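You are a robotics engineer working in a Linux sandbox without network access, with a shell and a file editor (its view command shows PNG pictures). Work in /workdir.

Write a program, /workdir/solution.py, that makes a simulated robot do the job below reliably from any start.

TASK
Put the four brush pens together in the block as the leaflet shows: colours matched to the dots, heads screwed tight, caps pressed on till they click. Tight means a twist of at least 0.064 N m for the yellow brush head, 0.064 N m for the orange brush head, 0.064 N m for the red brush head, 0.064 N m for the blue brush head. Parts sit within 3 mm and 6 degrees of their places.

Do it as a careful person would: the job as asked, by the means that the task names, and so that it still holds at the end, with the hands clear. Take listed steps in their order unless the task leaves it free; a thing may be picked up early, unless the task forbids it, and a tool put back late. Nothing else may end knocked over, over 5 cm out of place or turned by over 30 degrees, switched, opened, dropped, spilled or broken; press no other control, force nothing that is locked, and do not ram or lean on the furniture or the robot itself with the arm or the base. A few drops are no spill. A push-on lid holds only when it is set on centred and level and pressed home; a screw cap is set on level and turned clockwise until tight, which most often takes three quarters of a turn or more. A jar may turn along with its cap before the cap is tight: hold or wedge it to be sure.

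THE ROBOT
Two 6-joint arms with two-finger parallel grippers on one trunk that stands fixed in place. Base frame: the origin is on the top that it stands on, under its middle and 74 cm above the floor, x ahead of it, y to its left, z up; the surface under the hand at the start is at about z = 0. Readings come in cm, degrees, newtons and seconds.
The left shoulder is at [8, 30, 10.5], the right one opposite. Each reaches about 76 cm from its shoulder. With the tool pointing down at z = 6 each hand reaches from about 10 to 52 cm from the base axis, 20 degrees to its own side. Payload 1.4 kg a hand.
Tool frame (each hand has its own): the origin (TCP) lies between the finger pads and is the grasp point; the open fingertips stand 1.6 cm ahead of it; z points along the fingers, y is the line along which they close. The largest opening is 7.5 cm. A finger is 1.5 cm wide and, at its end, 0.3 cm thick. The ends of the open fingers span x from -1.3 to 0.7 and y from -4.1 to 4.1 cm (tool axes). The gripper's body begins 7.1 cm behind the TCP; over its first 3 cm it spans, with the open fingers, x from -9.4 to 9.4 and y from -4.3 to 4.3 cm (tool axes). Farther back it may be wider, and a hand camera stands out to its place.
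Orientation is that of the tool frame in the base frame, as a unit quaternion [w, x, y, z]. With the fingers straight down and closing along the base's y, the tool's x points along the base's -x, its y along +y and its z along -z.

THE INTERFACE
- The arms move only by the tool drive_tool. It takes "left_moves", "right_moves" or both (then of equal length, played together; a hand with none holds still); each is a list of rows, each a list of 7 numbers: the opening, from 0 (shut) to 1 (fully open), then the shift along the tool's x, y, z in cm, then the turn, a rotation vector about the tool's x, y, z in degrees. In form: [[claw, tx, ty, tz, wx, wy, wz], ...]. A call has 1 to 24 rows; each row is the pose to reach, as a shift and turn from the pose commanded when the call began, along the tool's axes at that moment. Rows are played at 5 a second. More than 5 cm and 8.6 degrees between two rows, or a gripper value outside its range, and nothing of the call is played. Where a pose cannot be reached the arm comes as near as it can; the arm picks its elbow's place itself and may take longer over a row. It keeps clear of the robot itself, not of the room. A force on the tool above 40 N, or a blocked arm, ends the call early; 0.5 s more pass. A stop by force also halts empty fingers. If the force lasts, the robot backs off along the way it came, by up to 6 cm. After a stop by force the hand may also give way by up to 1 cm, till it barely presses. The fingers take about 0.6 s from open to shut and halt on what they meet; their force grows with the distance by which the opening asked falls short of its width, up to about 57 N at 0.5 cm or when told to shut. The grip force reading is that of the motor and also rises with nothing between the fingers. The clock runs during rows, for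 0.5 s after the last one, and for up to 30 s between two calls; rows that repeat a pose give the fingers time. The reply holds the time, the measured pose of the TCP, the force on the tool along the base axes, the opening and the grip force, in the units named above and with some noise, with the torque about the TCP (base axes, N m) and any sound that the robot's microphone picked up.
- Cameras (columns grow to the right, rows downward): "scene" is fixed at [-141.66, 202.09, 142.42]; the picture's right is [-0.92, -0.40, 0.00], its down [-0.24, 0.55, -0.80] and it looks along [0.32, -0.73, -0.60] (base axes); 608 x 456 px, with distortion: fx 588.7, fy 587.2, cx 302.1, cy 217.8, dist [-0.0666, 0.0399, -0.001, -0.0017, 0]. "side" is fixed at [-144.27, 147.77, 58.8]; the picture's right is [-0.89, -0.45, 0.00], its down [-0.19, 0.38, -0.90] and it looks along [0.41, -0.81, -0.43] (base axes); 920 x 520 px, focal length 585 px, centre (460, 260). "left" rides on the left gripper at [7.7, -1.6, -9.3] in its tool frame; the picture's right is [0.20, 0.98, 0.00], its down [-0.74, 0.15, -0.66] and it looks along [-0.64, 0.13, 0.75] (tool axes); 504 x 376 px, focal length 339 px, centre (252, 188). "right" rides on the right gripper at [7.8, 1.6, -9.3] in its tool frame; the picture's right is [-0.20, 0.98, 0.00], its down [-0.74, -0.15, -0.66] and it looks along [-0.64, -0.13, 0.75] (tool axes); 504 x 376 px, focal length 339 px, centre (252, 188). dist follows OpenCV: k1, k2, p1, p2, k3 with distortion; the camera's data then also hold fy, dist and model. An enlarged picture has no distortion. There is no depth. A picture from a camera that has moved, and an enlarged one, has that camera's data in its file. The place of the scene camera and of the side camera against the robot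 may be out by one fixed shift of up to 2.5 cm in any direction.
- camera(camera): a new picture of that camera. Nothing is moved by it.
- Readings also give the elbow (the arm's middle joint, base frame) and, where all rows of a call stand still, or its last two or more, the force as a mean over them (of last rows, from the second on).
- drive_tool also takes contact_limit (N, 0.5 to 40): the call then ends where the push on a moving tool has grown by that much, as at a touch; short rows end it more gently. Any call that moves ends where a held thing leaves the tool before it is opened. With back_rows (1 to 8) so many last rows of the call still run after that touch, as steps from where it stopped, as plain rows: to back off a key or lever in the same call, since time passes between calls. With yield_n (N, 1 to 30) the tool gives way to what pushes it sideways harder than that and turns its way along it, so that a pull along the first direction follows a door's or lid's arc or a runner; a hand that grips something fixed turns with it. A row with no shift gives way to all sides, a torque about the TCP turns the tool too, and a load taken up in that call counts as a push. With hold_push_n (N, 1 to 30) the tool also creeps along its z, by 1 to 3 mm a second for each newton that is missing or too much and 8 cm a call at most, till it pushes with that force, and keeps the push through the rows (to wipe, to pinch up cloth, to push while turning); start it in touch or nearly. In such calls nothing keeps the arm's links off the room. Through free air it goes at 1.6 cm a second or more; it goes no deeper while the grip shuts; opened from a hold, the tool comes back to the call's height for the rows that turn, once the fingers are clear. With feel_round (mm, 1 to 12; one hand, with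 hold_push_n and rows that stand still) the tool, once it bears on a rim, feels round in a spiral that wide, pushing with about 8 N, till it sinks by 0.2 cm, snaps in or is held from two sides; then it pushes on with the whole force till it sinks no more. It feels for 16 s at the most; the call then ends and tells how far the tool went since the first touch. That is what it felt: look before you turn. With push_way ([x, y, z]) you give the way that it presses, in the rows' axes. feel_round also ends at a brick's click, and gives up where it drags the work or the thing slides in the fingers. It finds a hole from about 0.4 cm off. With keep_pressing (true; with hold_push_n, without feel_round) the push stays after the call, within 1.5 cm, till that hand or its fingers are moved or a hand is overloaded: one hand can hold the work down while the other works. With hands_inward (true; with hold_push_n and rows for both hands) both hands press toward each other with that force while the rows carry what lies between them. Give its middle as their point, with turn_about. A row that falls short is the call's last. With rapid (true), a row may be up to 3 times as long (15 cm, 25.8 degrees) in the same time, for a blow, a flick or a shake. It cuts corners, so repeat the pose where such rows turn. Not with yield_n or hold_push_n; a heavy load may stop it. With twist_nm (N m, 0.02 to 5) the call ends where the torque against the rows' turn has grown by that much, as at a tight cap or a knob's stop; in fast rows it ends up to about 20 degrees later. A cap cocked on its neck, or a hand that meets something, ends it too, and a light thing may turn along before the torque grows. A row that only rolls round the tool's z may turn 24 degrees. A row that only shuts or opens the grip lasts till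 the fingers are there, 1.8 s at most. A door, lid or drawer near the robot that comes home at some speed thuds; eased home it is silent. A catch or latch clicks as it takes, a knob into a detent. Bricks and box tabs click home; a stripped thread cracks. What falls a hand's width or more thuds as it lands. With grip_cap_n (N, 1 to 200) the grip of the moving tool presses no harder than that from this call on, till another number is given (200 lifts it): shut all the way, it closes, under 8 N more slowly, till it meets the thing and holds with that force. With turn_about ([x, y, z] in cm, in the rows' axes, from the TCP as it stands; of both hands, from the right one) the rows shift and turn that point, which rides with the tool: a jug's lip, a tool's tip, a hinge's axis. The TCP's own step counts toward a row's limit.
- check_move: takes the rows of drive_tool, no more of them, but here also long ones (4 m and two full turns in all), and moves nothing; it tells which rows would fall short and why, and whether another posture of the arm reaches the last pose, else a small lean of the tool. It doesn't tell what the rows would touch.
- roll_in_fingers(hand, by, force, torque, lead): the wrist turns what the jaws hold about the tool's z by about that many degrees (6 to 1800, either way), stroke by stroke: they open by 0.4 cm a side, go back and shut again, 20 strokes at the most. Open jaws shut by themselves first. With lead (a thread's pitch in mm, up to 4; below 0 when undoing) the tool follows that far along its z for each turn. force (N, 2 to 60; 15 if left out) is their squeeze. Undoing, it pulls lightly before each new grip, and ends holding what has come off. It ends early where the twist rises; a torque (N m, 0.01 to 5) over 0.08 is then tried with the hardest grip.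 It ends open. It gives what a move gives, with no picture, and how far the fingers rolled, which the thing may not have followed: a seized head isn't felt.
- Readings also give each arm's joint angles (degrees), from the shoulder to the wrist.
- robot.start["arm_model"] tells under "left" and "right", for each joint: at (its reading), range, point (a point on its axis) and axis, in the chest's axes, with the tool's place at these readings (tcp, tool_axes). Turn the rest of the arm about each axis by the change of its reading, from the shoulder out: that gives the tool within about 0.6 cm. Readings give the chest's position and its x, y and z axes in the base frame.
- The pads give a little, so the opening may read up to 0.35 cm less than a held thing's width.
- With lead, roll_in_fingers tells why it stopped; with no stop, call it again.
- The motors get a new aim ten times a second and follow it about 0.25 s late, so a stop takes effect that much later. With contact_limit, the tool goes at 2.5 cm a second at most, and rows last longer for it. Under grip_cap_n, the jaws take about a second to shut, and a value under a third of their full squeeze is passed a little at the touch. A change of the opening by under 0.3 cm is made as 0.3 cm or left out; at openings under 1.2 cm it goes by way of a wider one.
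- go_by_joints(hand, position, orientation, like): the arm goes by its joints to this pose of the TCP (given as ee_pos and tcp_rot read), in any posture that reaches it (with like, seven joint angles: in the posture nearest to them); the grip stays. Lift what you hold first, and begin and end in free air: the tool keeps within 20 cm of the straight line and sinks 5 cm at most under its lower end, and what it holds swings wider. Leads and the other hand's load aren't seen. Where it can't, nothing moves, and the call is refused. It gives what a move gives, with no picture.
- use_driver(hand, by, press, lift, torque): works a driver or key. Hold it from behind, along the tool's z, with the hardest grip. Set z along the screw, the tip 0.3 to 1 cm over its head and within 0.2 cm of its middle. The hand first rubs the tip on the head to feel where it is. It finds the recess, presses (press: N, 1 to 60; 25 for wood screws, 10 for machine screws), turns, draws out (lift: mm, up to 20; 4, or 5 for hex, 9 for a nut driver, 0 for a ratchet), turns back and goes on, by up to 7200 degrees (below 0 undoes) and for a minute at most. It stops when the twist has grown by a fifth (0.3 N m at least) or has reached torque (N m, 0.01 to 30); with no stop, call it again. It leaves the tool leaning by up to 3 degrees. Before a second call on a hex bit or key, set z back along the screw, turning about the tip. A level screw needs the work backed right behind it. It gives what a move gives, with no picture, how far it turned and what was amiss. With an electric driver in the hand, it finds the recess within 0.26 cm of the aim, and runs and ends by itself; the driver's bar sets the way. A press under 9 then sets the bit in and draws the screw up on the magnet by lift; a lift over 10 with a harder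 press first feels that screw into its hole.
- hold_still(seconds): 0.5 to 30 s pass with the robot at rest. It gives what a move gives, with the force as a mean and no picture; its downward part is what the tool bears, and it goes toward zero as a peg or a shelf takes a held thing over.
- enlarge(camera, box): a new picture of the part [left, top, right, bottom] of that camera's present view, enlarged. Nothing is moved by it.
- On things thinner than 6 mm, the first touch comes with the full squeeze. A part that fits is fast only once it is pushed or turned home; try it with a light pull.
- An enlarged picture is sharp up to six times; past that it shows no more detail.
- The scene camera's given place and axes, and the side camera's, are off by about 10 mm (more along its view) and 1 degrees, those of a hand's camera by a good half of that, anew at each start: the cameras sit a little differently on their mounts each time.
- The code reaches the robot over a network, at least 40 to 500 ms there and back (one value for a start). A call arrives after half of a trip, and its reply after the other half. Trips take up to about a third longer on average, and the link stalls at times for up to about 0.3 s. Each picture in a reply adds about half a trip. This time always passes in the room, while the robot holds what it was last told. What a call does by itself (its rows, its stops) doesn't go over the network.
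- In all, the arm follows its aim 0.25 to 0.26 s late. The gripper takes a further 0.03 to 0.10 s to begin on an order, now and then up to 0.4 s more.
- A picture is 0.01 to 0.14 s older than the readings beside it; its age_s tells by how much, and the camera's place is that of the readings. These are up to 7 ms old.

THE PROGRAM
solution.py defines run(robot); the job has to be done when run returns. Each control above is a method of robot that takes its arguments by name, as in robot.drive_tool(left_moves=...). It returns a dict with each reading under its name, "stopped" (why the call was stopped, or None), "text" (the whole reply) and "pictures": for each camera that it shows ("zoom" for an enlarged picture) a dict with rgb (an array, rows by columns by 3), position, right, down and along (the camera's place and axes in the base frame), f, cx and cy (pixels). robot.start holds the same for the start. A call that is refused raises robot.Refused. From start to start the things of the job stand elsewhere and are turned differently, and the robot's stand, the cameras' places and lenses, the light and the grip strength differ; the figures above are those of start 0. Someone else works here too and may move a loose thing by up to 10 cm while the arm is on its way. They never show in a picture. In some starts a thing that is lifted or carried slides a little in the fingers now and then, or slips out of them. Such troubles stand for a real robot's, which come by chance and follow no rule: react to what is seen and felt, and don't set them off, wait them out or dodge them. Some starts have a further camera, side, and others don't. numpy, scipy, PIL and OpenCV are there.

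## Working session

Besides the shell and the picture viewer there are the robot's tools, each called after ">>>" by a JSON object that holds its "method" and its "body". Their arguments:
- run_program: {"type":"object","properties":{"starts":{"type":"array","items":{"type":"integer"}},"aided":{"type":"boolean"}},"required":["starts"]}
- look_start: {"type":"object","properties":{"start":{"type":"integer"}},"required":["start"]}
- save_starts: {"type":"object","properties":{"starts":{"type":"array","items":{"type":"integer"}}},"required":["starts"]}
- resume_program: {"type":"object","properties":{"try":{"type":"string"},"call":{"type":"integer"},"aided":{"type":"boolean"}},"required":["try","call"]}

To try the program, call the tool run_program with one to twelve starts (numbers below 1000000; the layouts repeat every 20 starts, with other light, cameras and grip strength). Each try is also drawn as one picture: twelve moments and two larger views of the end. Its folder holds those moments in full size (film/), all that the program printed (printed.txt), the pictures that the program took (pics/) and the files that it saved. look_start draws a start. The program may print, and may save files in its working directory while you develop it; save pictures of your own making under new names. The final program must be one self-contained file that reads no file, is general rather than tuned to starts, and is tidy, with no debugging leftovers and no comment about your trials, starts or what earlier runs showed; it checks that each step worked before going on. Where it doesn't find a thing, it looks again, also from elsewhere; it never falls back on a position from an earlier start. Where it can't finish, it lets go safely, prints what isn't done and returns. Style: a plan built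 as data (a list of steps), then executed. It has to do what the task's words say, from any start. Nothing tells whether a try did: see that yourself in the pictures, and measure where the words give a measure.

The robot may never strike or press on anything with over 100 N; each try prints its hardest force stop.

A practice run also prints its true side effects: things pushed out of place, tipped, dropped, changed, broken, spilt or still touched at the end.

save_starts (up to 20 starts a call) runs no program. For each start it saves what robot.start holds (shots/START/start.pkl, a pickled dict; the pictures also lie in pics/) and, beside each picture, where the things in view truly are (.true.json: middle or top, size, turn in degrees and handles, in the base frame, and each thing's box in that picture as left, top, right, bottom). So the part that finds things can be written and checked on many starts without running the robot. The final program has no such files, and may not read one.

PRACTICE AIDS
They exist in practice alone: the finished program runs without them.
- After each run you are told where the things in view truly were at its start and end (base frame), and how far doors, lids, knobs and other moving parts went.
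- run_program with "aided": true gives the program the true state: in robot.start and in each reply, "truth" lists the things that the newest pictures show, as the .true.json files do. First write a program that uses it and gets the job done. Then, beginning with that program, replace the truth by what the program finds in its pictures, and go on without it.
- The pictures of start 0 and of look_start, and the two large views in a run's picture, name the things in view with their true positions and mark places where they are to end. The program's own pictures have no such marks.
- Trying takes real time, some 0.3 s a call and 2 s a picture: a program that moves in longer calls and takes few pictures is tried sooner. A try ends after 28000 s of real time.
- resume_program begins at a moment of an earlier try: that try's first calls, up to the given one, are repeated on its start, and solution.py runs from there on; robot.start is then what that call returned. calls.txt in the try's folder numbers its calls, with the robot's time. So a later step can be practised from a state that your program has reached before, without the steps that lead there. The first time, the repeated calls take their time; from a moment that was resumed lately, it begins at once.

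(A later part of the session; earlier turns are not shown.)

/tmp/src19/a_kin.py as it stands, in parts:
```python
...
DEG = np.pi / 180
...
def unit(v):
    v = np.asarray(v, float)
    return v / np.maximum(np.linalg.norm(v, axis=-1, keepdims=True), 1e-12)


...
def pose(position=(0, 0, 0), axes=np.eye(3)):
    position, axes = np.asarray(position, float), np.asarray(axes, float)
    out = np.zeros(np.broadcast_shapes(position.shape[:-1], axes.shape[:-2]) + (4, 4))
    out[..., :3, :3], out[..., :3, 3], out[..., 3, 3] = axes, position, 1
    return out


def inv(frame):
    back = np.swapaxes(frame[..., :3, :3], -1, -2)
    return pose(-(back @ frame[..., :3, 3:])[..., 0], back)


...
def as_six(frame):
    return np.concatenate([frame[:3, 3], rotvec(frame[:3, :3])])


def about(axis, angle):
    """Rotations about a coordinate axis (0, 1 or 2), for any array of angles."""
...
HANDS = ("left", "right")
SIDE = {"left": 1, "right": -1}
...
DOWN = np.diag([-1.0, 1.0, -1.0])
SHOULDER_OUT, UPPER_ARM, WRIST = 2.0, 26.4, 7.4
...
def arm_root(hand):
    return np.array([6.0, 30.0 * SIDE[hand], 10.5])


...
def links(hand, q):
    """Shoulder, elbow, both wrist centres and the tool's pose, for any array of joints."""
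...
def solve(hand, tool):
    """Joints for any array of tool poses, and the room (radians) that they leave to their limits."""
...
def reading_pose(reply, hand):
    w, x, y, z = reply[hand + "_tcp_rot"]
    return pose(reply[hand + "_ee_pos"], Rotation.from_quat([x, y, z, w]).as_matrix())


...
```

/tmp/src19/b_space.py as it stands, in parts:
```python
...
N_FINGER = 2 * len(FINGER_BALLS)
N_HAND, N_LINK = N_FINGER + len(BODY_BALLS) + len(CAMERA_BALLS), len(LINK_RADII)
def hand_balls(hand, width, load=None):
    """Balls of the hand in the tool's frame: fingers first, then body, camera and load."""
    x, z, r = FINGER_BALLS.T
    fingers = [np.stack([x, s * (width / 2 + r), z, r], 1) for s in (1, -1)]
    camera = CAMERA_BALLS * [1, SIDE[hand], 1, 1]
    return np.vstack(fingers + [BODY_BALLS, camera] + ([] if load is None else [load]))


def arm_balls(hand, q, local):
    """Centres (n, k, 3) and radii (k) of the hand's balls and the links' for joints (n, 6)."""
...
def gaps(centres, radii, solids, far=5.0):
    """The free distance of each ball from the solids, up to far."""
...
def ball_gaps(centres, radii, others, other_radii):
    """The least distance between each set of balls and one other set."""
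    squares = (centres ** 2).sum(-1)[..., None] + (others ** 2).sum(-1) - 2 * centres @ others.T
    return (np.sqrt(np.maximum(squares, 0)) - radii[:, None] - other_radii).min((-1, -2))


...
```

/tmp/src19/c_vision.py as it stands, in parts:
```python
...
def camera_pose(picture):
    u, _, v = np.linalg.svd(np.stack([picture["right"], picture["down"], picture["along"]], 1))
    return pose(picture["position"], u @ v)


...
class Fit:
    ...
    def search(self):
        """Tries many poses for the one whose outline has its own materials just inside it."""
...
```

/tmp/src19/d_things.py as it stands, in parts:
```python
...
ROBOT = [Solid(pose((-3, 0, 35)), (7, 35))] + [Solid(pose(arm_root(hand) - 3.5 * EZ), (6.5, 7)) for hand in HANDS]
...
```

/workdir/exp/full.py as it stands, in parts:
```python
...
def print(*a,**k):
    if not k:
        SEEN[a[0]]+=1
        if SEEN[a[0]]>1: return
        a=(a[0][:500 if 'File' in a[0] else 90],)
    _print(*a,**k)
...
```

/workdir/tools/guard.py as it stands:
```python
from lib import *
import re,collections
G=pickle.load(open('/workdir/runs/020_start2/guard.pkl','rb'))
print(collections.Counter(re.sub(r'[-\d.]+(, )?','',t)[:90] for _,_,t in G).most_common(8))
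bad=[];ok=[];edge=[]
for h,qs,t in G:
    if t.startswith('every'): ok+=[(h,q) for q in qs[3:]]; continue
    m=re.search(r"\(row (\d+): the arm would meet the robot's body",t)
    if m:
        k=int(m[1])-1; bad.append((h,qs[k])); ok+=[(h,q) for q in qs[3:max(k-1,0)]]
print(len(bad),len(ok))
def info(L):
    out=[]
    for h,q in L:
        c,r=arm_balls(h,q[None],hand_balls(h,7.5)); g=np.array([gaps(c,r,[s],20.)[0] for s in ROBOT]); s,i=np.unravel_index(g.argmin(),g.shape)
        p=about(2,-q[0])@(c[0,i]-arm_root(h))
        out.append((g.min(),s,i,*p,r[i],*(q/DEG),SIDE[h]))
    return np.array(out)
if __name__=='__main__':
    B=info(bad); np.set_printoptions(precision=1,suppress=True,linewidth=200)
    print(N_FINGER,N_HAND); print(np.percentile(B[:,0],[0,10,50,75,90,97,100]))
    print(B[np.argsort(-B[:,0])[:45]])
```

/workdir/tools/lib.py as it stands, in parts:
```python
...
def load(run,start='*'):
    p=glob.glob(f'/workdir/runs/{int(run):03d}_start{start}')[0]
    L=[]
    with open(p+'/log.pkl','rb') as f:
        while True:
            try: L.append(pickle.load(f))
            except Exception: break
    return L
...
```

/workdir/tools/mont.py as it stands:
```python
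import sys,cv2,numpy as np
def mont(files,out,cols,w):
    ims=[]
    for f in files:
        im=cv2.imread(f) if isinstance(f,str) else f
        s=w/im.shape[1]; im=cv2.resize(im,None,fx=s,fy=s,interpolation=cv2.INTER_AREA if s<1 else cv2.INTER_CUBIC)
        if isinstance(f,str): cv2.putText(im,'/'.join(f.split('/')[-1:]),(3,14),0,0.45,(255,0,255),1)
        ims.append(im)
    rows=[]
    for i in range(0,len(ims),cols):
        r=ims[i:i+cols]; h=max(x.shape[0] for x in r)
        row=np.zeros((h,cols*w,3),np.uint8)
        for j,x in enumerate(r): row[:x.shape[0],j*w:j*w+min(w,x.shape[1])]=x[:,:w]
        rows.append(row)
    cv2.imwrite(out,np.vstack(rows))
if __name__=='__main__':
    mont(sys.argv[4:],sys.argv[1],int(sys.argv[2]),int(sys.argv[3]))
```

```bash
cd /workdir/tools && cat > guard3.py <<'E'
from lib import *
np.set_printoptions(precision=1,suppress=True,linewidth=200)
def feats(h,Q):
    c,r=arm_balls(h,Q,hand_balls(h,3.5)); g=gaps(c,r,ROBOT,20.); sh,el=links(h,Q)[:2]
    c,r=c[:,:N_HAND+1],r[:N_HAND+1]
    u=unit(el-sh)[:,None]; d=c-sh[:,None]; t=(d*u).sum(-1).clip(0,UPPER_ARM); s=np.linalg.norm(d-t[...,None]*u,axis=-1)-r
    return np.c_[g.min(1),g.argmin(1),s.min(1),s.argmin(1)]
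for d in sorted(glob.glob('/workdir/runs/01[78]_start*')):
    run,st=os.path.basename(d).split('_start'); L=load(run,st); o=[]
    for h in HANDS:
        I=[i for i,(n,k,r) in enumerate(L) if h+'_moves' in k]
        F=feats(h,np.array([solve(h,reading_pose(L[i][2],h))[0] for i in I]))
        o.append((round(F[:,2].min(),1),int((F[:,2]<5.6).sum()),set(F[F[:,2]<6,3].astype(int).tolist()),round(F[:,0].min(),1)))
        for i,f in zip(I,F):
            if "robot's body" in L[i][2]['text']: print('    EVENT',i,h,f)
    print(run,st,o)
for d in sorted(glob.glob('/workdir/runs/019_start*')):
    o=[]
    for h in HANDS:
        fs=sorted(glob.glob(d+'/pics/*_%s.json'%h),key=lambda f:int(os.path.basename(f).split('_')[0]))
        C=np.array([camera_pose(json.load(open(f))) for f in fs]); M=inv(pose((39.96,29.66*SIDE[h],13.05),DOWN))@C[0]
        F=feats(h,solve(h,C@inv(M))[0]); o+=[(os.path.basename(f),round(x,1)) for f,x in zip(fs,F[:,2]) if x<5]
    print(d[-3:],o)
E
python3 guard3.py 2>&1 | sed 's/np.float64//g'; cat ../src/k_finish.py; sed -n 80,400p ../src/j_handle.py
```

```text
017 22 [(10.1, 0, set(), 4.7), (4.9, 1, {72}, 1.3)]
017 23 [(9.0, 0, set(), 2.7), (4.4, 3, {72}, 0.5)]
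017 24 [(7.6, 0, set(), 3.5), (4.6, 1, {72}, 1.0)]
017 28 [(7.9, 0, set(), 3.4), (10.2, 0, set(), 4.2)]
017 29 [(6.5, 0, set(), 3.3), (7.1, 0, set(), 2.6)]
017 31 [(7.2, 0, set(), 2.8), (10.1, 0, set(), 2.9)]
017 32 [(9.6, 0, set(), 3.4), (7.1, 0, set(), 2.6)]
017 35 [(8.9, 0, set(), 4.6), (10.1, 0, set(), 2.8)]
017 36 [(7.3, 0, set(), 2.4), (10.1, 0, set(), 4.6)]
    EVENT 900 left [ 1.1  0.   6.9 20. ]
    EVENT 1047 left [ 4.3 72.   3.1 72. ]
    EVENT 1049 left [ 4.3 72.   3.1 72. ]
017 39 [(3.1, 3, {72, 20}, 0.2), (7.2, 0, set(), 2.4)]
018 44 [(7.5, 0, set(), 3.3), (8.2, 0, set(), 3.7)]
018 48 [(9.8, 0, set(), 4.3), (5.8, 0, {72}, 1.2)]
018 50 [(4.9, 10, {72}, 1.1), (5.5, 6, {72}, 1.3)]
    EVENT 1159 left [ 4.9 72.   3.1 72. ]
    EVENT 1242 right [ 3.1 60.   7.7 60. ]
    EVENT 1246 right [ 3.3 60.   7.9 60. ]
    EVENT 1255 right [ 3.2 60.   7.8 60. ]
    EVENT 1259 right [ 3.1 60.   7.6 60. ]
018 51 [(3.1, 2, {72}, 3.4), (7.3, 0, set(), 2.8)]
018 53 [(7.0, 0, set(), 2.4), (6.9, 0, set(), 3.0)]
018 54 [(5.4, 2, {72, 58}, 0.7), (6.1, 0, set(), 2.7)]
018 56 [(8.7, 0, set(), 3.4), (8.0, 0, set(), 3.4)]
018 57 [(7.7, 0, set(), 2.8), (6.2, 0, set(), 2.5)]
018 58 [(6.6, 0, set(), 1.4), (6.3, 0, set(), 1.4)]
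018 61 [(8.6, 0, set(), 3.1), (5.6, 1, {72}, 2.6)]
100 []
102 [('1173_right.json', 3.2)]
103 []
105 [('709_left.json', 0.4), ('856_left.json', 3.9), ('875_left.json', 4.9), ('879_left.json', 3.4), ('1421_left.json', 1.6), ('1427_left.json', 1.6), ('1432_left.json', -2.0)]
106 []
107 [('715_left.json', 4.8), ('062_right.json', 4.3), ('1147_right.json', 4.9)]
109 []
112 []
115 []
119 []


# ------------------------------------------------------- pressing and screwing

HOME = 0.17  # how far over its seat a part that is home may be measured
TIGHT = 0.064  # N m


def press(cell, part, depth, most):
    """Presses a part down with the shut fingertips, to a depth under its seat or the most force. True if it clicked."""
    bench, arms = cell.bench, list(cell.arms.values())
    top, proud = apply(bench.seat(part), part.length * EZ), max(bench.off_seat(part)[1], 0)
    solids = bench.obstacles(bench.pen(part) + [part])
    tools, tips = fingertip_poses(top, 75)
    lever = np.linalg.norm(top[:2] - (tools @ np.append(-WRIST_TO_TCP - WRIST * EZ, 1))[..., :2], axis=-1)
    scores = np.array([np.minimum(ease(cell, arm, tools, 0.0, proud + 1.5, solids), 0.6) * (1 - lever / 30)
                       * (1 - 0.003 * np.linalg.norm(arm.tool[:3, 3] - top)) for arm in arms])
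    h, s, t = np.unravel_index(scores.argmax(), scores.shape)
    if scores[h, s, t] <= 0:
        raise Trouble(f"no hand can press the {part.name}")
    arm, tool, clicks = arms[h], tools[s, t], arms[h].clicks
    note("press", part, arm.hand, 5 * t, lever[s, t], scores[h, s, t])
    arm.set_opening(0.0, 20)
    cell.arrive(arm, shifted(tool, (proud + HOVER) * EZ))
    height = lower(arm, tool, tips[t], proud, -depth)
    if arm.clicks == clicks:
        height = arm.push(tool, tips[t], -depth, most, till_click=True)
    part.frame = bench.seat(part) @ pose(np.clip(height, 0, proud) * EZ)
    arm.glide(shifted(tool, (proud + 1.5) * EZ), speed=5.0, rest=0)
    cell.back_out(arm)
    return arm.clicks > clicks


def press_home(cell, part):
    """Presses a barrel or cartridge till it is seen to be home."""
    for depth, most in ((0.15, 28.0), (0.7, 32.0), (1.3, 35.0)):
        if cell.bench.off_seat(part)[1] > HOME:
            press(cell, part, depth, most)
            measure(cell, part)
    if cell.bench.off_seat(part)[1] > 1.5 * HOME:
        raise Trouble(f"the {part.name} does not go home")
    return "home"


def press_till_click(cell, part):
    """Presses a cap till it clicks; failing that, it has to be home after the hardest press."""
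    clicked = press(cell, part, 0.8, 30.0) or press(cell, part, 1.4, 35.0)
    measure(cell, part)
    if cell.bench.off_seat(part)[1] > (1.5 if clicked else 0.5) * HOME:
        raise Trouble(f"the {part.name} has not clicked home")
    return "clicked" if clicked else "home, but no click was heard"


def plan_stroke(cell, part):
    """The arm and its poses, 5 degrees apart, for a long clockwise stroke about a head with the hand upright."""
    solids, best = cell.bench.obstacles(cell.bench.pen(part) + [part]), (0, None, None)
    tilts, middle = np.arange(0, 61, 5) * DEG, apply(cell.bench.seat(part), 1.75 * EZ)
    tools = pose(middle) @ spins("head", 5)[::-1] @ pose(axes=about(1, -tilts) @ DOWN)[:, None] @ pose(-PAD)
    for arm in cell.arms.values():
        for tilt, circle, fine in zip(tilts, tools, ease(cell, arm, tools, 3.6, 0.0, solids) > 0.2):
            for first in np.flatnonzero(fine):
                run = np.roll(np.arange(len(fine)), -first)[:31]
                q = solve(arm.hand, circle[run])[0]
                smooth = np.abs(np.diff(q, axis=0, prepend=q[:1])).max(1) < 20 * DEG
                count = np.logical_and.accumulate(fine[run] & smooth).sum()
                worth = (count - 7) * (1 - tilt / (70 * DEG)) / (1 + 0.1 * np.ptp(q[:count, :5], axis=0).sum())
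                if worth > best[0]:
                    best = (worth, arm, circle[run[:count]])
    if best[1] is None:
        raise Trouble(f"no hand can turn the {part.name}")
    return best[1:]


def feel_twist(arm, stroke):
    """Turns through a stroke. Returns the twist against that in N m, as a mean over four stops near its end.

    It shows both in the torque reading and in how far the soft wrist trails its command.
    """
    twists = []
    for leg in np.split(stroke[1:], (-6, -4, -2)):
        if arm.trace(leg, turn=55.0 if len(leg) > 2 else 40.0)["stopped"]:
            raise Trouble(f"the {arm.hand} arm was stopped while it turned")
        trail = rotvec(arm.tool[:3, :3] @ leg[-1, :3, :3].T)[2]
        twists.append((arm.torque[2], trail / (120 * Arm.GIVE[5])))
    note("twist", np.ravel(twists), arm.offset(stroke[-1], PAD), arm.force, arm.width)
    return np.mean(twists)


def screw_tight(cell, part):
    """Turns a head clockwise, stroke by stroke, till it has three times withstood well over the twist asked.

    The fingers then slip on it, which spares the thread; they squeeze harder only if that takes long.
    """
    arm, stroke = plan_stroke(cell, part)
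    note("screw", part, arm.hand, len(stroke), np.arccos(-stroke[0, 2, 2]) / DEG)
    opening, turns, firm = 3.6, 0.0, 0
    cell.approach(arm, stroke[0], opening)
    cell.make_room(arm, arm.model.joints(stroke)[0])
    cell.look(arm)
    reach_for(arm, stroke[0], part)
    idle = feel_twist(arm, stroke)
    while firm < 3:
        if turns > 8:
            raise Trouble(f"the {part.name} does not come tight")
        lowered = shifted(stroke[-9:] if firm else stroke, -0.08 * min(turns, 4) * EZ)
        arm.trace(lowered[::-1], turn=75.0)
        try:
            arm.set_opening(0.0, np.clip(20 + 10 * (turns - 4.0), 20, 42))
            if abs(arm.width - 2 * part.radius) > 0.5:
                part.lose()
                raise Trouble(f"the fingers did not close on the {part.name}")
            twist = feel_twist(arm, shifted(lowered, -0.08 * EZ)) - idle
        finally:
            arm.set_opening(opening)
        turns += (len(lowered) - 1) * 5 / 360
        firm = firm + 1 if twist > 1.3 * TIGHT else firm * (twist > 0.6 * TIGHT)
        note("stroke", turns, twist, firm)
    cell.back_out(arm)
    part.frame = cell.bench.seat(part)
    measure(cell, part)
    if cell.bench.off_seat(part)[1] > (1.5 if turns > 3 else 1.0) * HOME:
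        raise Trouble(f"the {part.name} is stuck on its thread")
    return f"tight at {twist:.2f} N m"


def easiest(cell, arm, frames, rise):
    """Of some poses for the held part, the one that suits the present grip best, and the tool's; or None."""
    part = arm.load
    tools = frames[:, None] @ spins(part.kind) @ inv(arm.grip)
    scores = ease(cell, arm, tools, 2 * part.radius + 1.0, rise, cell.bench.obstacles())
    scores *= 1 - np.abs(tools[..., 2, 1])
    best = np.unravel_index((scores * cell.rng.uniform(0.8, 1, scores.shape)).argmax(), scores.shape)
    return (frames[best[0]], tools[best], 0.5) if scores[best] > 0 else None


def lay_down(cell, arm, frame, like, side_room):
    """Puts the held part down on the mat."""
    frame = shifted(frame, 0.08 * EZ)
    cell.arrive(arm, shifted(tool_for(arm, frame, like), 2.0 * EZ))
    gauge(cell, arm, [cell.look(arm)], must=False)
    tool = tool_for(arm, frame, like)
    tools = pose(np.arange(0, 0.6, 0.1)[:, None] * EZ) @ tool
    fine = ease(cell, arm, tools, 2 * (arm.load.radius + side_room), 0.0, cell.bench.obstacles()) > 0
    if not fine.any():
        raise Trouble(f"the {arm.load.name} has turned in the fingers")
    cell.make_room(arm, arm.model.joints(tools)[0])
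    arm.glide(shifted(tool, HOVER * EZ), speed=4.0)
    lower(arm, tools[fine.argmax()], PAD, 0.3, 0.0)
    note("laid", arm.load, fine.argmax(), arm.offset(tool, PAD), arm.force)
    let_go(cell, arm, side_room)


def put_aside(cell, arm):
    """Puts the held part on the mat: lying if the grip allows it, else standing."""
    part = arm.load
    spots = np.array(free_spots(cell.bench, part)).reshape(-1, 3)
    standing = pose(spots[:, None], about(2, np.arange(0, 90, 30) * DEG)).reshape(-1, 4, 4)
    for frames in [lying_frames(part, spot) for spot in spots] + [standing] * (len(spots) > 0):
        place = easiest(cell, arm, frames, 2.0)
        if place is not None:
            return lay_down(cell, arm, *place)
    raise Trouble(f"there is no place to put the {part.name} down")


def fingertip_poses(point, most_tilt):
    """Poses, by spin and tilt, that put the shut fingertips on a level spot; and by tilt the point that touches."""
    tilts = np.arange(0, most_tilt + 1, 5) * DEG
    tips = np.array([(min(0.1 + 3 * tilt, 0.55), 0, 1.55) for tilt in tilts])
    return pose(point) @ spins("cap")[:, None] @ pose(axes=about(1, -tilts) @ DOWN) @ pose(-tips), tips


def roll_free(cell, part, source):
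    """Rolls a lying part away from what it lies against, under the shut fingertips. False if that would not help."""
    bench, solids, options = cell.bench, cell.bench.obstacles([part]), []
    top = part.point(1.3 if part.kind == "head" else part.length / 2) + part.radius * EZ
    for way in [] if part.upright else unit(np.cross(EZ, part.frame[:3, 2])) * [[1], [-1]]:
        later = shifted(part.frame, 1.1 * way)
        gain = Station(cell, part, later).best
        if gaps(part.balls(later)[:, :3], 0.0, solids).min() < 0.8 * part.radius or gain < source.best + 0.1:
            continue
        for arm, behind in itertools.product(cell.arms.values(), (0.3, 0.0)):
            tools, tips = fingertip_poses(top - behind * way, 45)
            scores = np.minimum(*(ease(cell, arm, shifted(tools, d * way), 0.0, 1.5, solids) for d in (0, 2.4)))
            scores = np.minimum(scores, 0.5) * tools[..., 2, 2] ** 4 * (1 + behind) * (1.2 + gain)
            scores /= 1 + 2 * (bench.level(top + 2 * way) != bench.level(top))
            s, t = np.unravel_index(scores.argmax(), scores.shape)
            options.append((scores[s, t], arm, tools[s, t], tips[t], way))
    score, arm, tool, tip, way = max(options, key=lambda option: option[0], default=(0,) * 5)
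    note("roll", part, source.best, score, way)
    if score <= 0:
        return False
    arm.set_opening(0.0, 20)
    cell.arrive(arm, shifted(tool, HOVER * EZ))
    touch = lower(arm, tool, tip, 0.0, -0.2)
    arm.glide(shifted(tool, 2.4 * way + (min(touch, 0.1) - 0.45) * EZ), speed=1.5)
    note("rolled", touch, arm.offset(tool, tip), arm.force)
    part.frame = shifted(part.frame, way)
    arm.glide(shifted(tool, 2.4 * way + HOVER * EZ), speed=4.0, rest=0)
    cell.back_out(arm)
    return True


def watch(cell, arm, tools, mouth):
    """Brings the other hand's camera to where it sees a pen's mouth from the side while the arm has these poses."""
    watcher, middle = cell.other(arm), mouth + 0.8 * EZ
    own = unit((middle - (tools[0] @ arm.model.mount)[:3, 3]) * (1, 1, 0))
    pen = [part for part in cell.bench.resting() if np.linalg.norm((part.middle - middle)[:2]) < 2]
    points = mouth + [(0, 0, 0.2), (0, 0, 1.2), (1.1, 0, 0.5), (-1.1, 0, 0.5)]

    def cost(q, sight):
        alike, steep = (unit(sight * (1, 1, 0)) @ own) ** 2, np.maximum(-sight[:, 2] - 0.5, 0)
        return 3 * alike + 4 * steep + (arm.tries > 1) * cell.rng.uniform(0, 2, len(q))

    for distance, elevation, count in (((15, 23), (15, 42), 4), ((14, 32), (0, 50), 4), ((13, 36), (-10, 55), 2),
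                                       ((13, 36), (-10, 40), 1), ((13, 42), (-10, 60), 1)):
        q = cell.viewpoint(watcher, middle, distance, elevation, cost, points[:count], pen,
                           arm.model.joints(np.array(tools))[0])
        if q is not None and cell.route(watcher, q) is not None:
            cell.travel(watcher, q)
            if watcher.opening < MAX_OPEN:
                watcher.set_opening(MAX_OPEN)
            return [watcher]
    return []


def measure_held(cell, arm, watchers, lean=0.4):
    """Measures the held part and the pen that it is to join."""
    part, shots = arm.load, [cell.look(each) for each in [arm] + watchers]
    fit_pen(cell, shots, cell.bench.pen(part), lean)
    gauge(cell, arm, shots)
    if is_reversed(cell, closer_if_unsure(cell, shots, part), part):
        arm.grip, part.frame = arm.grip @ part.end_for_end, part.frame @ part.end_for_end
        raise Trouble(f"the {part.name} is held the wrong way up")


def tool_at_seat(cell, arm, like):
    """The tool's pose that has the held part upright at its seat, under the pen's rim."""
    rim = RIM[arm.load.kind] * EZ
    return tool_for(arm, pose(apply(cell.bench.seat(arm.load), rim) - rim, cell.bench.block[:3, :3]), like)


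def line_up(cell, arm, watchers, like, hover):
    """Holds the part at a height over its seat, measuring both and correcting.

    Returns the tool's pose at the seat, and how far over the seat the fingers can bring the part.
    """
    part = arm.load
    heights = np.arange(0, HIGHEST[part.kind], 0.1)
    for _ in range(4):
        measure_held(cell, arm, watchers)
        tool = tool_at_seat(cell, arm, like)
        fine = ease(cell, arm, pose(heights[:, None] * EZ) @ tool, arm.width, 0.0, cell.bench.obstacles()) > 0
        if not fine.any():
            raise Trouble(f"the {part.name} has turned in the fingers")
        over = shifted(tool, hover * EZ)
        change = as_six(inv(part.frame) @ over @ arm.grip)
        note("line up", part, change / np.repeat([1, DEG], 3), heights[fine.argmax()])
        arm.glide(over, speed=4.0, turn=20.0)
        if np.linalg.norm(change[:3]) < 0.7 and np.linalg.norm(change[3:]) < 4 * DEG:
            return tool, heights[fine.argmax()] + 0.1
    raise Trouble(f"the {part.name} does not stay in line")


def pass_rim(cell, arm, watchers, tool):
    """Works the lined-up part lightly past the rim that guards its seat. True if it is seen to have got there.

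    Heads and caps slide on the rim, so they can feel their way; barrels and cartridges would only tip.
    A cartridge is a push fit from the rim on, so it only has to sit centred.
    """
    part, rim, slides = arm.load, RIM[arm.load.kind], arm.load.kind in ("head", "cap")
    if lower(arm, tool, arm.grip[:3, 3], rim, rim + 0.05 if slides else rim - 0.8) > rim + 0.7:
        return False
    for widest in (0.45, 0.65)[:1 + slides]:
        if slides:
            arm.feel_in(tool, arm.grip[:3, 3], rim, widest)
        measure_held(cell, arm, watchers, 1.2)
        aside, over, _ = cell.bench.off_seat(part)
        note("reached", part, aside, over)
        if over < PAST_RIM[part.kind] or (part.kind == "cartridge" and aside < 0.17):
            return aside < 0.5
        tool = tool_at_seat(cell, arm, tool)
    return False


def set_on(cell, arm, like):
    """Sets the held part into or onto its place in the block and lets it go."""
    part, bench = arm.load, cell.bench
    tool, hover = tool_at_seat(cell, arm, like), MOUTH[part.kind] + HOVER
    arm.tries += 1
    cell.arrive(arm, shifted(tool, hover * EZ))
    watchers = watch(cell, arm, [shifted(tool, hover * EZ), tool, cell.way_out(arm, tool, 4.0)],
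                     apply(bench.seat(part), MOUTH[part.kind] * EZ))
    for count, scatter in enumerate((0.0, 0.0, 0.15, 0.15, 0.15)):
        tool, lowest = line_up(cell, arm, watchers, tool, hover)
        scatter = scatter * about(2, 2.1 * count + arm.tries) @ EX
        passed = pass_rim(cell, arm, watchers, shifted(tool, scatter))
        if passed and part.kind in PUSH:
            line, held_at = shifted(tool_at_seat(cell, arm, tool), scatter), apply(inv(arm.grip), PAD) * EZ
            arm.set_opening(0.0, max(SQUEEZE[part.kind], 2.2 * PUSH[part.kind]))
            if arm.push(line, apply(arm.grip, held_at), lowest, PUSH[part.kind]) > lowest + 0.5:
                measure_held(cell, arm, watchers, 1.2)
        if bench.on_pen(part) and (passed or count > 1):
            let_go(cell, arm, SIDE_ROOM[0][0])
            return measure(cell, part, [arm] + watchers)
        hover = min(bench.off_seat(part)[1], MOUTH[part.kind]) + HOVER
        if part.kind == "cap" and hover > MOUTH["cap"] + HOVER - 0.4:
            part.sureness = min(part.sureness, SURE) - 3
        arm.glide(shifted(tool, hover * EZ), speed=3.0)
    raise Trouble(f"the {part.name} does not go in")


def take(cell, part, more_solids=()):
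    """Finds a part and picks it up. Returns the arm and the transfer, or None if it turns out to be on its pen."""
    for rolls in range(4):
        if cell.bench.in_rack(part) and not part.troubles:
            part.sureness = SURE
        else:
            inspect(cell, part)
        if part.mounted:
            return None
        source = Station(cell, part, part.frame)
        transfer = plan_transfer(cell, part, source, more_solids)
        if (transfer is None or transfer.worth < CRAMPED) and rolls < 3 and roll_free(cell, part, source):
            continue
        if transfer is not None:
            return pick(cell, part, transfer), transfer
        break
    raise Trouble(f"no hand can take the {part.name} where it is")


def mount(cell, part):
    """Takes a part from where it is to its place in the block, by way of the mat if it must."""
    for arm in (arm for arm in cell.arms.values() if arm.load is not None):
        seat = shifted(cell.bench.seat(part), 0.6 * HIGHEST[part.kind] * EZ)
        place = easiest(cell, arm, seat[None], MOUTH[part.kind] + HOVER - 0.6 * HIGHEST[part.kind])
        if arm.load is part and arm.tries < 2 and place is not None:
            set_on(cell, arm, place[1])
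        else:
            put_aside(cell, arm)
    for _ in range(5):
        taken = None if part.mounted else take(cell, part)
        if taken is None:
            return
        arm, transfer = taken
        if transfer.target.final:
            set_on(cell, arm, transfer.place[1])
        else:
            lay_down(cell, arm, *transfer.place)
    raise Trouble(f"the {part.name} cannot be turned to suit a hand")
```

```bash
cd /workdir/tools && cat > guard4.py <<'E'
from lib import *
np.set_printoptions(precision=1,suppress=True,linewidth=200)
L=load(18,51)
for i in range(1241,1260):
    n,k,r=L[i]
    if 'right_moves' in k:
        T=reading_pose(r,'right'); q=solve('right',T)[0]; c,rr=arm_balls('right',q[None],hand_balls('right',r['right_grip_width'])); g=gaps(c,rr,ROBOT,20.)[0]; j=g.argmin()
        TL=reading_pose(r,'left'); cl,rl=arm_balls('left',solve('left',TL)[0][None],hand_balls('left',7.5))
        print(i,"body" in r['text'],T[:3,3],T[:3,2],q/DEG,r['right_grip_width'],round(g.min(),1),j,c[0,j],about(2,-q[0])@(c[0,j]-arm_root('right')),ball_gaps(c,rr,cl[0],rl),r['right_wrist_force'])
for h in HANDS:
    M=inv(reading_pose(L[0][2],h))@camera_pose(L[0][2]['pictures'][h])
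    for d in sorted(glob.glob('/workdir/runs/019_start*')):
        fs=sorted(glob.glob(d+'/pics/*_%s.json'%h),key=lambda f:int(os.path.basename(f).split('_')[0]))
        C=np.array([camera_pose(json.load(open(f))) for f in fs]); Q=solve(h,C@inv(M))[0]
        c,r=arm_balls(h,Q,hand_balls(h,3.5)); sh,el=links(h,Q)[:2]; c,r=c[:,:N_HAND+1],r[:N_HAND+1]
        u=unit(el-sh)[:,None]; dd=c-sh[:,None]; t=(dd*u).sum(-1).clip(0,UPPER_ARM); s=(np.linalg.norm(dd-t[...,None]*u,axis=-1)-r).min(1)
        print(h,d[-3:],[(os.path.basename(f),float(round(x,1))) for f,x in zip(fs,s) if x<5])
from guard import *
for name,S in (('bad',bad),('ok',ok)):
    I=info(S[::1 if name=='bad' else 3]); I=I[(I[:,2]>=56)&(I[:,2]<72)&(I[:,1]>0)]
    print(name,len(I)); print(I[np.argsort(-I[:,0] if name=='bad' else I[:,0])[:22]])
E
python3 guard4.py 2>&1 | cut -c1-220
```

```text
1241 False [ 24.2 -21.7  12.6] [ 0.3 -0.1 -0.9] [ 52.7 -23.2 127.9  68.2 -20.2  63.9] 3.56 8.6 24 [ 19.3 -21.9  17.5] [14.5 -5.7  7. ] [15.3] [0.9, 0.4, -0.1]
1242 True [ 21. -21.   6.] [ 0.5 -0.1 -0.9] [ 74.4 -27.3 150.4  57.9 -29.8  81.6] 3.56 3.1 60 [ 10.9 -20.4   9.6] [10.5 -2.1 -0.9] [20.9] [0.1, 1.4, -0.2]
1243 False [ 21.  -20.9   6. ] [ 0.5 -0.1 -0.9] [ 74.5 -27.3 150.3  57.8 -29.8  81.6] 3.56 3.2 60 [ 10.9 -20.4   9.7] [10.6 -2.1 -0.8] [20.9] [0.6, -0.4, 0.2]
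1245 False [ 21.2 -20.9   6. ] [ 0.5 -0.2 -0.9] [ 73.8 -27.1 150.1  57.7 -29.9  82.5] 3.56 3.2 60 [ 11.1 -20.4   9.7] [10.7 -2.2 -0.8] [20.7] [-1.1, -0.6, -1.3]
1246 True [ 21.2 -20.9   5.7] [ 0.5 -0.2 -0.9] [ 73.8 -26.3 150.6  56.9 -29.9  82.7] 3.56 3.3 60 [ 11.1 -20.3   9.4] [10.7 -2.2 -1.1] [20.8] [-0.9, -0.1, 0.1]
1247 False [ 22.  -18.2   7.9] [ 0.5 -0.2 -0.9] [ 73.1 -19.7 141.1  61.3 -29.   86.7] 7.45 4.0 27 [ 10.7 -19.3   9.4] [11.6 -1.4 -1.1] [17.4] [-0.7, -0.6, -0.2]
1249 False [ 21.4 -18.2   6.7] [ 0.5 -0.2 -0.9] [ 75.6 -18.8 143.9  59.2 -29.5  86.7] 7.45 3.4 27 [ 10.2 -19.7   8.2] [11.  -1.5 -2.3] [18.3] [-0.9, -0.6, 1.2]
1252 False [ 25.4 -20.6   5.9] [-0.4  0.1 -0.9] [ 26.7   3.  117.3  77.6  12.9 110.9] 7.45 9.6 27 [ 19.  -18.8  15.2] [16.6  4.2  4.7] [18.2] [-1.6, 0.1, 0.6]
1255 True [ 20.9 -20.7   5.7] [ 0.4 -0.1 -0.9] [ 72.2 -27.3 149.3  58.2 -26.4  85.3] 3.56 3.2 60 [ 11.  -20.3  10. ] [10.7 -1.8 -0.5] [20.3] [0.7, 1.3, 0.5]
1257 False [ 20.7 -20.8   5.5] [ 0.4 -0.1 -0.9] [ 73.1 -27.1 149.9  58.2 -26.9  84.7] 3.56 3.1 60 [ 10.8 -20.4   9.8] [10.6 -1.8 -0.7] [20.6] [1.2, 0.0, 0.4]
1259 True [ 20.7 -20.8   5.6] [ 0.4 -0.1 -0.9] [ 73.1 -27.1 149.8  58.2 -26.9  84.7] 3.56 3.1 60 [ 10.8 -20.4   9.8] [10.6 -1.8 -0.7] [20.6] [1.5, 0.0, 0.1]
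left 100 []
left 102 []
left 103 []
left 105 []
left 106 []
left 107 []
left 109 []
left 112 []
left 115 []
left 119 []
right 100 []
right 102 [('1173_right.json', 3.2)]
right 103 []
right 105 []
right 106 []
right 107 [('062_right.json', 4.2), ('1147_right.json', 4.8)]
right 109 []
right 112 []
right 115 []
right 119 []
[('every row is in reach', 527), ("right hand would fall short: row  (row : the arm would meet the robot's body; short by  cm", 249), ("left hand would fall short: row  (row : the arm would meet the robot's body; short b
341 16096
bad 31
[[   2.7    1.    70.    12.4    0.8   -0.6    3.2   88.3   -7.   162.8   39.6  -76.1   81.     1. ]
 [   1.8    2.    65.     8.8    1.3    5.2    1.1  -68.   -45.5  141.    69.8   30.     3.8   -1. ]
 [   1.5    2.    67.     5.    -7.6    3.7    1.1   15.5  -26.2  154.    74.3  -76.4    5.    -1. ]
 [   1.3    2.    69.     8.8    0.1    7.3    3.2   74.   -68.9  160.7   45.8    3.1  -49.8   -1. ]
 [   0.4    1.    69.     9.8   -2.5   -0.3    3.2    7.6   -2.6  161.6   63.1  -75.4   45.5    1. ]
 [   0.     2.    65.     7.6   -0.7    3.9    1.1   67.9  -70.2  150.7   56.9  -13.7  -55.2   -1. ]
 [  -0.1    1.    70.     9.5   -0.8    3.2    3.2   19.7  -42.7  168.4   37.6   70.3  -80.     1. ]
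 [  -0.4    1.    69.     8.8   -1.4    5.     3.2  -49.9  -69.3  166.6   41.   -31.8   24.9    1. ]
 [  -0.7    2.    70.     8.9    0.8    3.4    3.2   83.   -33.6  164.7   55.9  -65.8   94.3   -1. ]
 [  -0.8    2.    65.     6.2   -3.     1.2    1.1   99.6  -76.3  157.2   57.9  -30.5  -56.7   -1. ]
 [  -0.8    2.    62.     3.7   -5.7    3.7    1.1   68.6  -52.8  152.1   82.1  -55.5   40.8   -1. ]
 [  -0.8    2.    69.     8.5    2.5   -0.4    3.2  -35.9   -7.2  164.5   62.1   73.7   -4.9   -1. ]
 [  -0.8    1.    69.     6.4   -2.4    5.8    3.2  -41.9  -68.7  163.8   56.4  -63.4  -95.3    1. ]
 [  -1.2    1.    68.     5.4    5.5    5.1    3.2  -31.9  -70.7  164.8   62.3   78.1  -48.4    1. ]
 [  -1.3    2.    68.     6.1    5.2    4.6    3.2  -51.8  -74.2  165.3   57.9   67.7   95.4   -1. ]
 [  -1.4    1.    69.     7.9   -2.5    0.8    3.2   76.6  -22.9  166.    60.6  -71.5   17.1    1. ]
 [  -1.4    2.    71.     3.6    4.6    3.6    1.5   17.5  -82.1  157.6   79.7   69.2  -89.8   -1. ]
 [  -1.4    2.    70.     8.2   -0.9    3.1    3.2  -24.8  -30.   164.6   63.5   77.9  -51.7   -1. ]
 [  -1.5    2.    58.     1.4   -6.     2.7    1.1   86.   -58.6  154.3   82.   -63.3   96.3   -1. ]
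 [  -1.5    1.    69.     6.4   -2.     5.2    3.2   37.2  -72.1  164.9   55.5  -50.2 -106.1    1. ]
 [  -1.6    2.    69.     7.7   -2.6    0.4    3.2   16.2   -2.   164.3   73.4  -79.1   19.9   -1. ]
 [  -1.7    2.    69.     7.4    2.6    4.2    3.2   29.6  -53.4  165.5   56.3   75.9  -64.8   -1. ]]
ok 170
[[  -1.6    2.    69.     6.7   -2.3    5.     3.2   16.3  -57.9  163.    62.6  -63.2 -110.3   -1. ]
 [  -1.4    1.    69.     7.5    2.5    4.7    3.2  -70.2  -44.2  162.2   66.    74.9  -79.1    1. ]
 [  -1.1    2.    69.     8.5    1.1    3.6    3.2   16.4  -65.1  167.3   45.2   24.4  -93.8   -1. ]
 [  -1.     2.    56.     2.5    6.1   -2.7    1.1  -58.2   15.1  159.9   72.3   68.5  -69.5   -1. ]
 [  -0.9    2.    56.     2.7    5.7    3.8    1.1   16.1  -73.6  150.8   79.9   63.6  -82.7   -1. ]
 [  -0.9    2.    56.     3.2    5.7    3.8    1.1   30.7  -43.1  150.5   81.5   60.9  -97.1   -1. ]
 [  -0.5    2.    69.     7.2    2.5    5.9    3.2    9.8  -47.2  159.9   69.5   73.8  -84.9   -1. ]
 [  -0.5    1.    69.     8.5   -2.6    4.8    3.2  -34.3  -21.7  157.9   82.9  -76.8   46.8    1. ]
 [  -0.5    2.    56.     4.5    5.6   -3.6    1.1  -54.9   15.6  155.1   72.8   64.7  -65.7   -1. ]
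 [  -0.4    1.    70.     8.4   -0.7    5.5    3.2    7.7  -56.8  167.6   38.8   48.5  107.3    1. ]
 [  -0.4    2.    68.     4.6    5.1    6.3    3.2   13.3  -77.1  160.2   68.    65.8  -74.8   -1. ]
 [  -0.3    2.    63.     2.8    6.7    4.     1.1   23.8  -53.8  154.6   77.1   59.1  -39.7   -1. ]
 [  -0.1    2.    69.     8.3   -2.1    5.8    3.2   24.5  -59.4  161.8   52.9  -52.3  -67.7   -1. ]
 [  -0.1    2.    65.     6.7   -3.     4.1    1.1   90.6  -67.2  149.6   60.1  -27.7  -51.6   -1. ]
 [  -0.1    2.    69.     8.3   -1.8    5.9    3.2   51.7  -70.2  165.    43.3  -42.5  -99.6   -1. ]
 [  -0.1    2.    69.     8.9   -2.3    5.1    3.2   28.4  -45.1  159.8   59.8  -59.7  103.3   -1. ]
 [  -0.     2.    69.     9.     2.5    4.9    3.2  -46.5  -40.7  160.    61.4   69.7  -60.5   -1. ]
 [  -0.     2.    67.     5.3    5.4    3.7    1.1   12.2  -61.5  150.3   73.5   61.2   98.5   -1. ]
 [  -0.     2.    67.     4.8    5.9    1.5    1.1   13.3  -68.8  156.8   72.8   66.4  106.9   -1. ]
 [   0.     2.    64.     4.    -6.5    3.3    1.1   66.5  -28.6  154.1   82.   -63.2   17.7   -1. ]
 [   0.1    2.    68.     7.9   -4.8    5.3    3.2   17.8  -63.9  160.9   56.7  -58.2   30.6   -1. ]
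 [   0.1    2.    69.     8.8   -2.4    5.6    3.2   77.7  -46.   159.4   60.4  -63.8   42.8   -1. ]]
```

```bash
cd /workdir/tools && cat > guard5.py <<'E'
from guard import *
np.set_printoptions(precision=1,suppress=True,linewidth=200)
for run,st in ((17,39),(18,51)):
    L=load(run,st)
    for i,(n,k,r) in enumerate(L):
        if 'out of reach' in r.get('text',''):
            h=[h for h in HANDS if h+'_moves' in k][0]; rows=np.array(k[h+'_moves']); p=next(L[j][2] for j in range(i-1,0,-1) if h+'_ee_pos' in L[j][2])
            went=as_six(inv(reading_pose(p,h))@reading_pose(r,h))/np.repeat([1,DEG],3); row=int(re.search(r'can: row (\d+)',r['text'])[1])
            print(st,i,len(rows),row,r['stopped'],'went',went,'row',rows[row-1,1:],'last',rows[-1,1:]); last=r['text']
print([l for l in last.split('\n') if not l.startswith(('left_','right_','chest'))])
def feats(S):
    out=[]
    for h in HANDS:
        Q=np.array([q for k,q in S if k==h]); c,r=arm_balls(h,Q,hand_balls(h,7.5)); g=gaps(c,r,ROBOT,20.); sh,el=links(h,Q)[:2]; c,r=c[:,:N_HAND],r[:N_HAND]
        u=unit(el-sh)[:,None]; d=c-sh[:,None]; t=(d*u).sum(-1).clip(0,UPPER_ARM); s=(np.linalg.norm(d-t[...,None]*u,axis=-1)-r).min(1)
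        out.append(np.c_[g[:,:N_FINGER].min(1),g[:,N_FINGER:].min(1),s])
    return np.vstack(out)
allbad=[(h,qs[int(k)-1]) for h,qs,t in G if "robot's body" in t for k in re.search(r'short: row ([\d, ]+) \(',t)[1].split(', ')]
B,K=feats(allbad),feats(ok)
for lo in np.arange(-2,5,.5):
    f=lambda X:((X[:,2]>4)&(X[:,1]>X[:,0])&(X[:,1]>.3)&(X[:,0]>=lo)&(X[:,0]<lo+.5)).sum(); print(lo,f(B),f(K))
E
python3 guard5.py 2>&1 | tail -n +3 | cut -c1-400
```

```text
39 900 22 21 None went [  0.    6.1   4.6  41.4  15.7 -78.1] row [  0.4   6.3   5.1  40.7  16.1 -78. ] last [  0.4   6.3   5.1  40.7  16.1 -78. ]
39 1047 10 9 None went [  3.1  -5.1  -0.6 -35.2 -10.8  -6.2] row [  3.1  -5.5  -0.5 -38.  -13.   -7.5] last [  3.1  -5.5  -0.5 -38.  -13.   -7.5]
39 1049 2 1 None went [0. 0. 0. 0. 0. 0.] row [-0.  -0.2  0.2 -3.6 -2.3 -1.7] last [-0.  -0.2  0.2 -3.6 -2.3 -1.7]
51 1159 19 16 None went [ 10.3 -11.8   3.5  17.4  15.1 -74.4] row [ 10.1 -13.    3.7  18.8  16.2 -83.3] last [ 10.1 -13.5   3.9  19.7  16.7 -87.6]
51 1164 6 4 None went [-1.3  0.9  0.7 -0.6 -0.1 19.2] row [-1.4  1.1  0.6 -0.8 -0.5 23.4] last [-1.5  1.1  0.6 -0.9 -0.5 24.7]
51 1242 11 9 None went [ -3.6   4.1   5.    4.4   7.4 -40.8] row [ -3.9   4.5   5.1   4.3   7.6 -42.8] last [ -3.9   4.5   5.1   4.4   7.7 -43.4]
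51 1246 3 2 None went [-0.2 -0.   0.3 -0.4 -0.  -0.4] row [-0.8  0.3  0.9 -0.8  0.1 -0.3] last [-0.8  0.3  0.9 -0.8  0.1 -0.3]
51 1255 15 14 None went [ -2.8   3.    1.8  15.7  45.9 -20.1] row [ -2.3   3.1   2.   17.   49.1 -19.7] last [ -2.3   3.1   2.   17.   49.1 -19.7]
51 1259 2 1 None went [ 0. -0. -0.  0.  0.  0.] row [-0.5 -0.1  0.6 -0.2 -0.  -0.2] last [-0.5 -0.1  0.6 -0.2 -0.  -0.2]
['t: 2076.7', "right hand out of reach, approached as far as the arm can: row 1 (row 1: the arm would meet the robot's body; short by 0.7 cm and 0.0 degrees)", "right joints allow a turn about the tool's z of: [70.0, -20.0]"]
-2.0 9 16
-1.5 24 31
-1.0 37 79
-0.5 37 119
0.0 25 176
0.5 26 264
1.0 19 315
1.5 11 343
2.0 7 363
2.5 6 354
3.0 5 362
3.5 2 365
4.0 0 367
4.5 0 361
```

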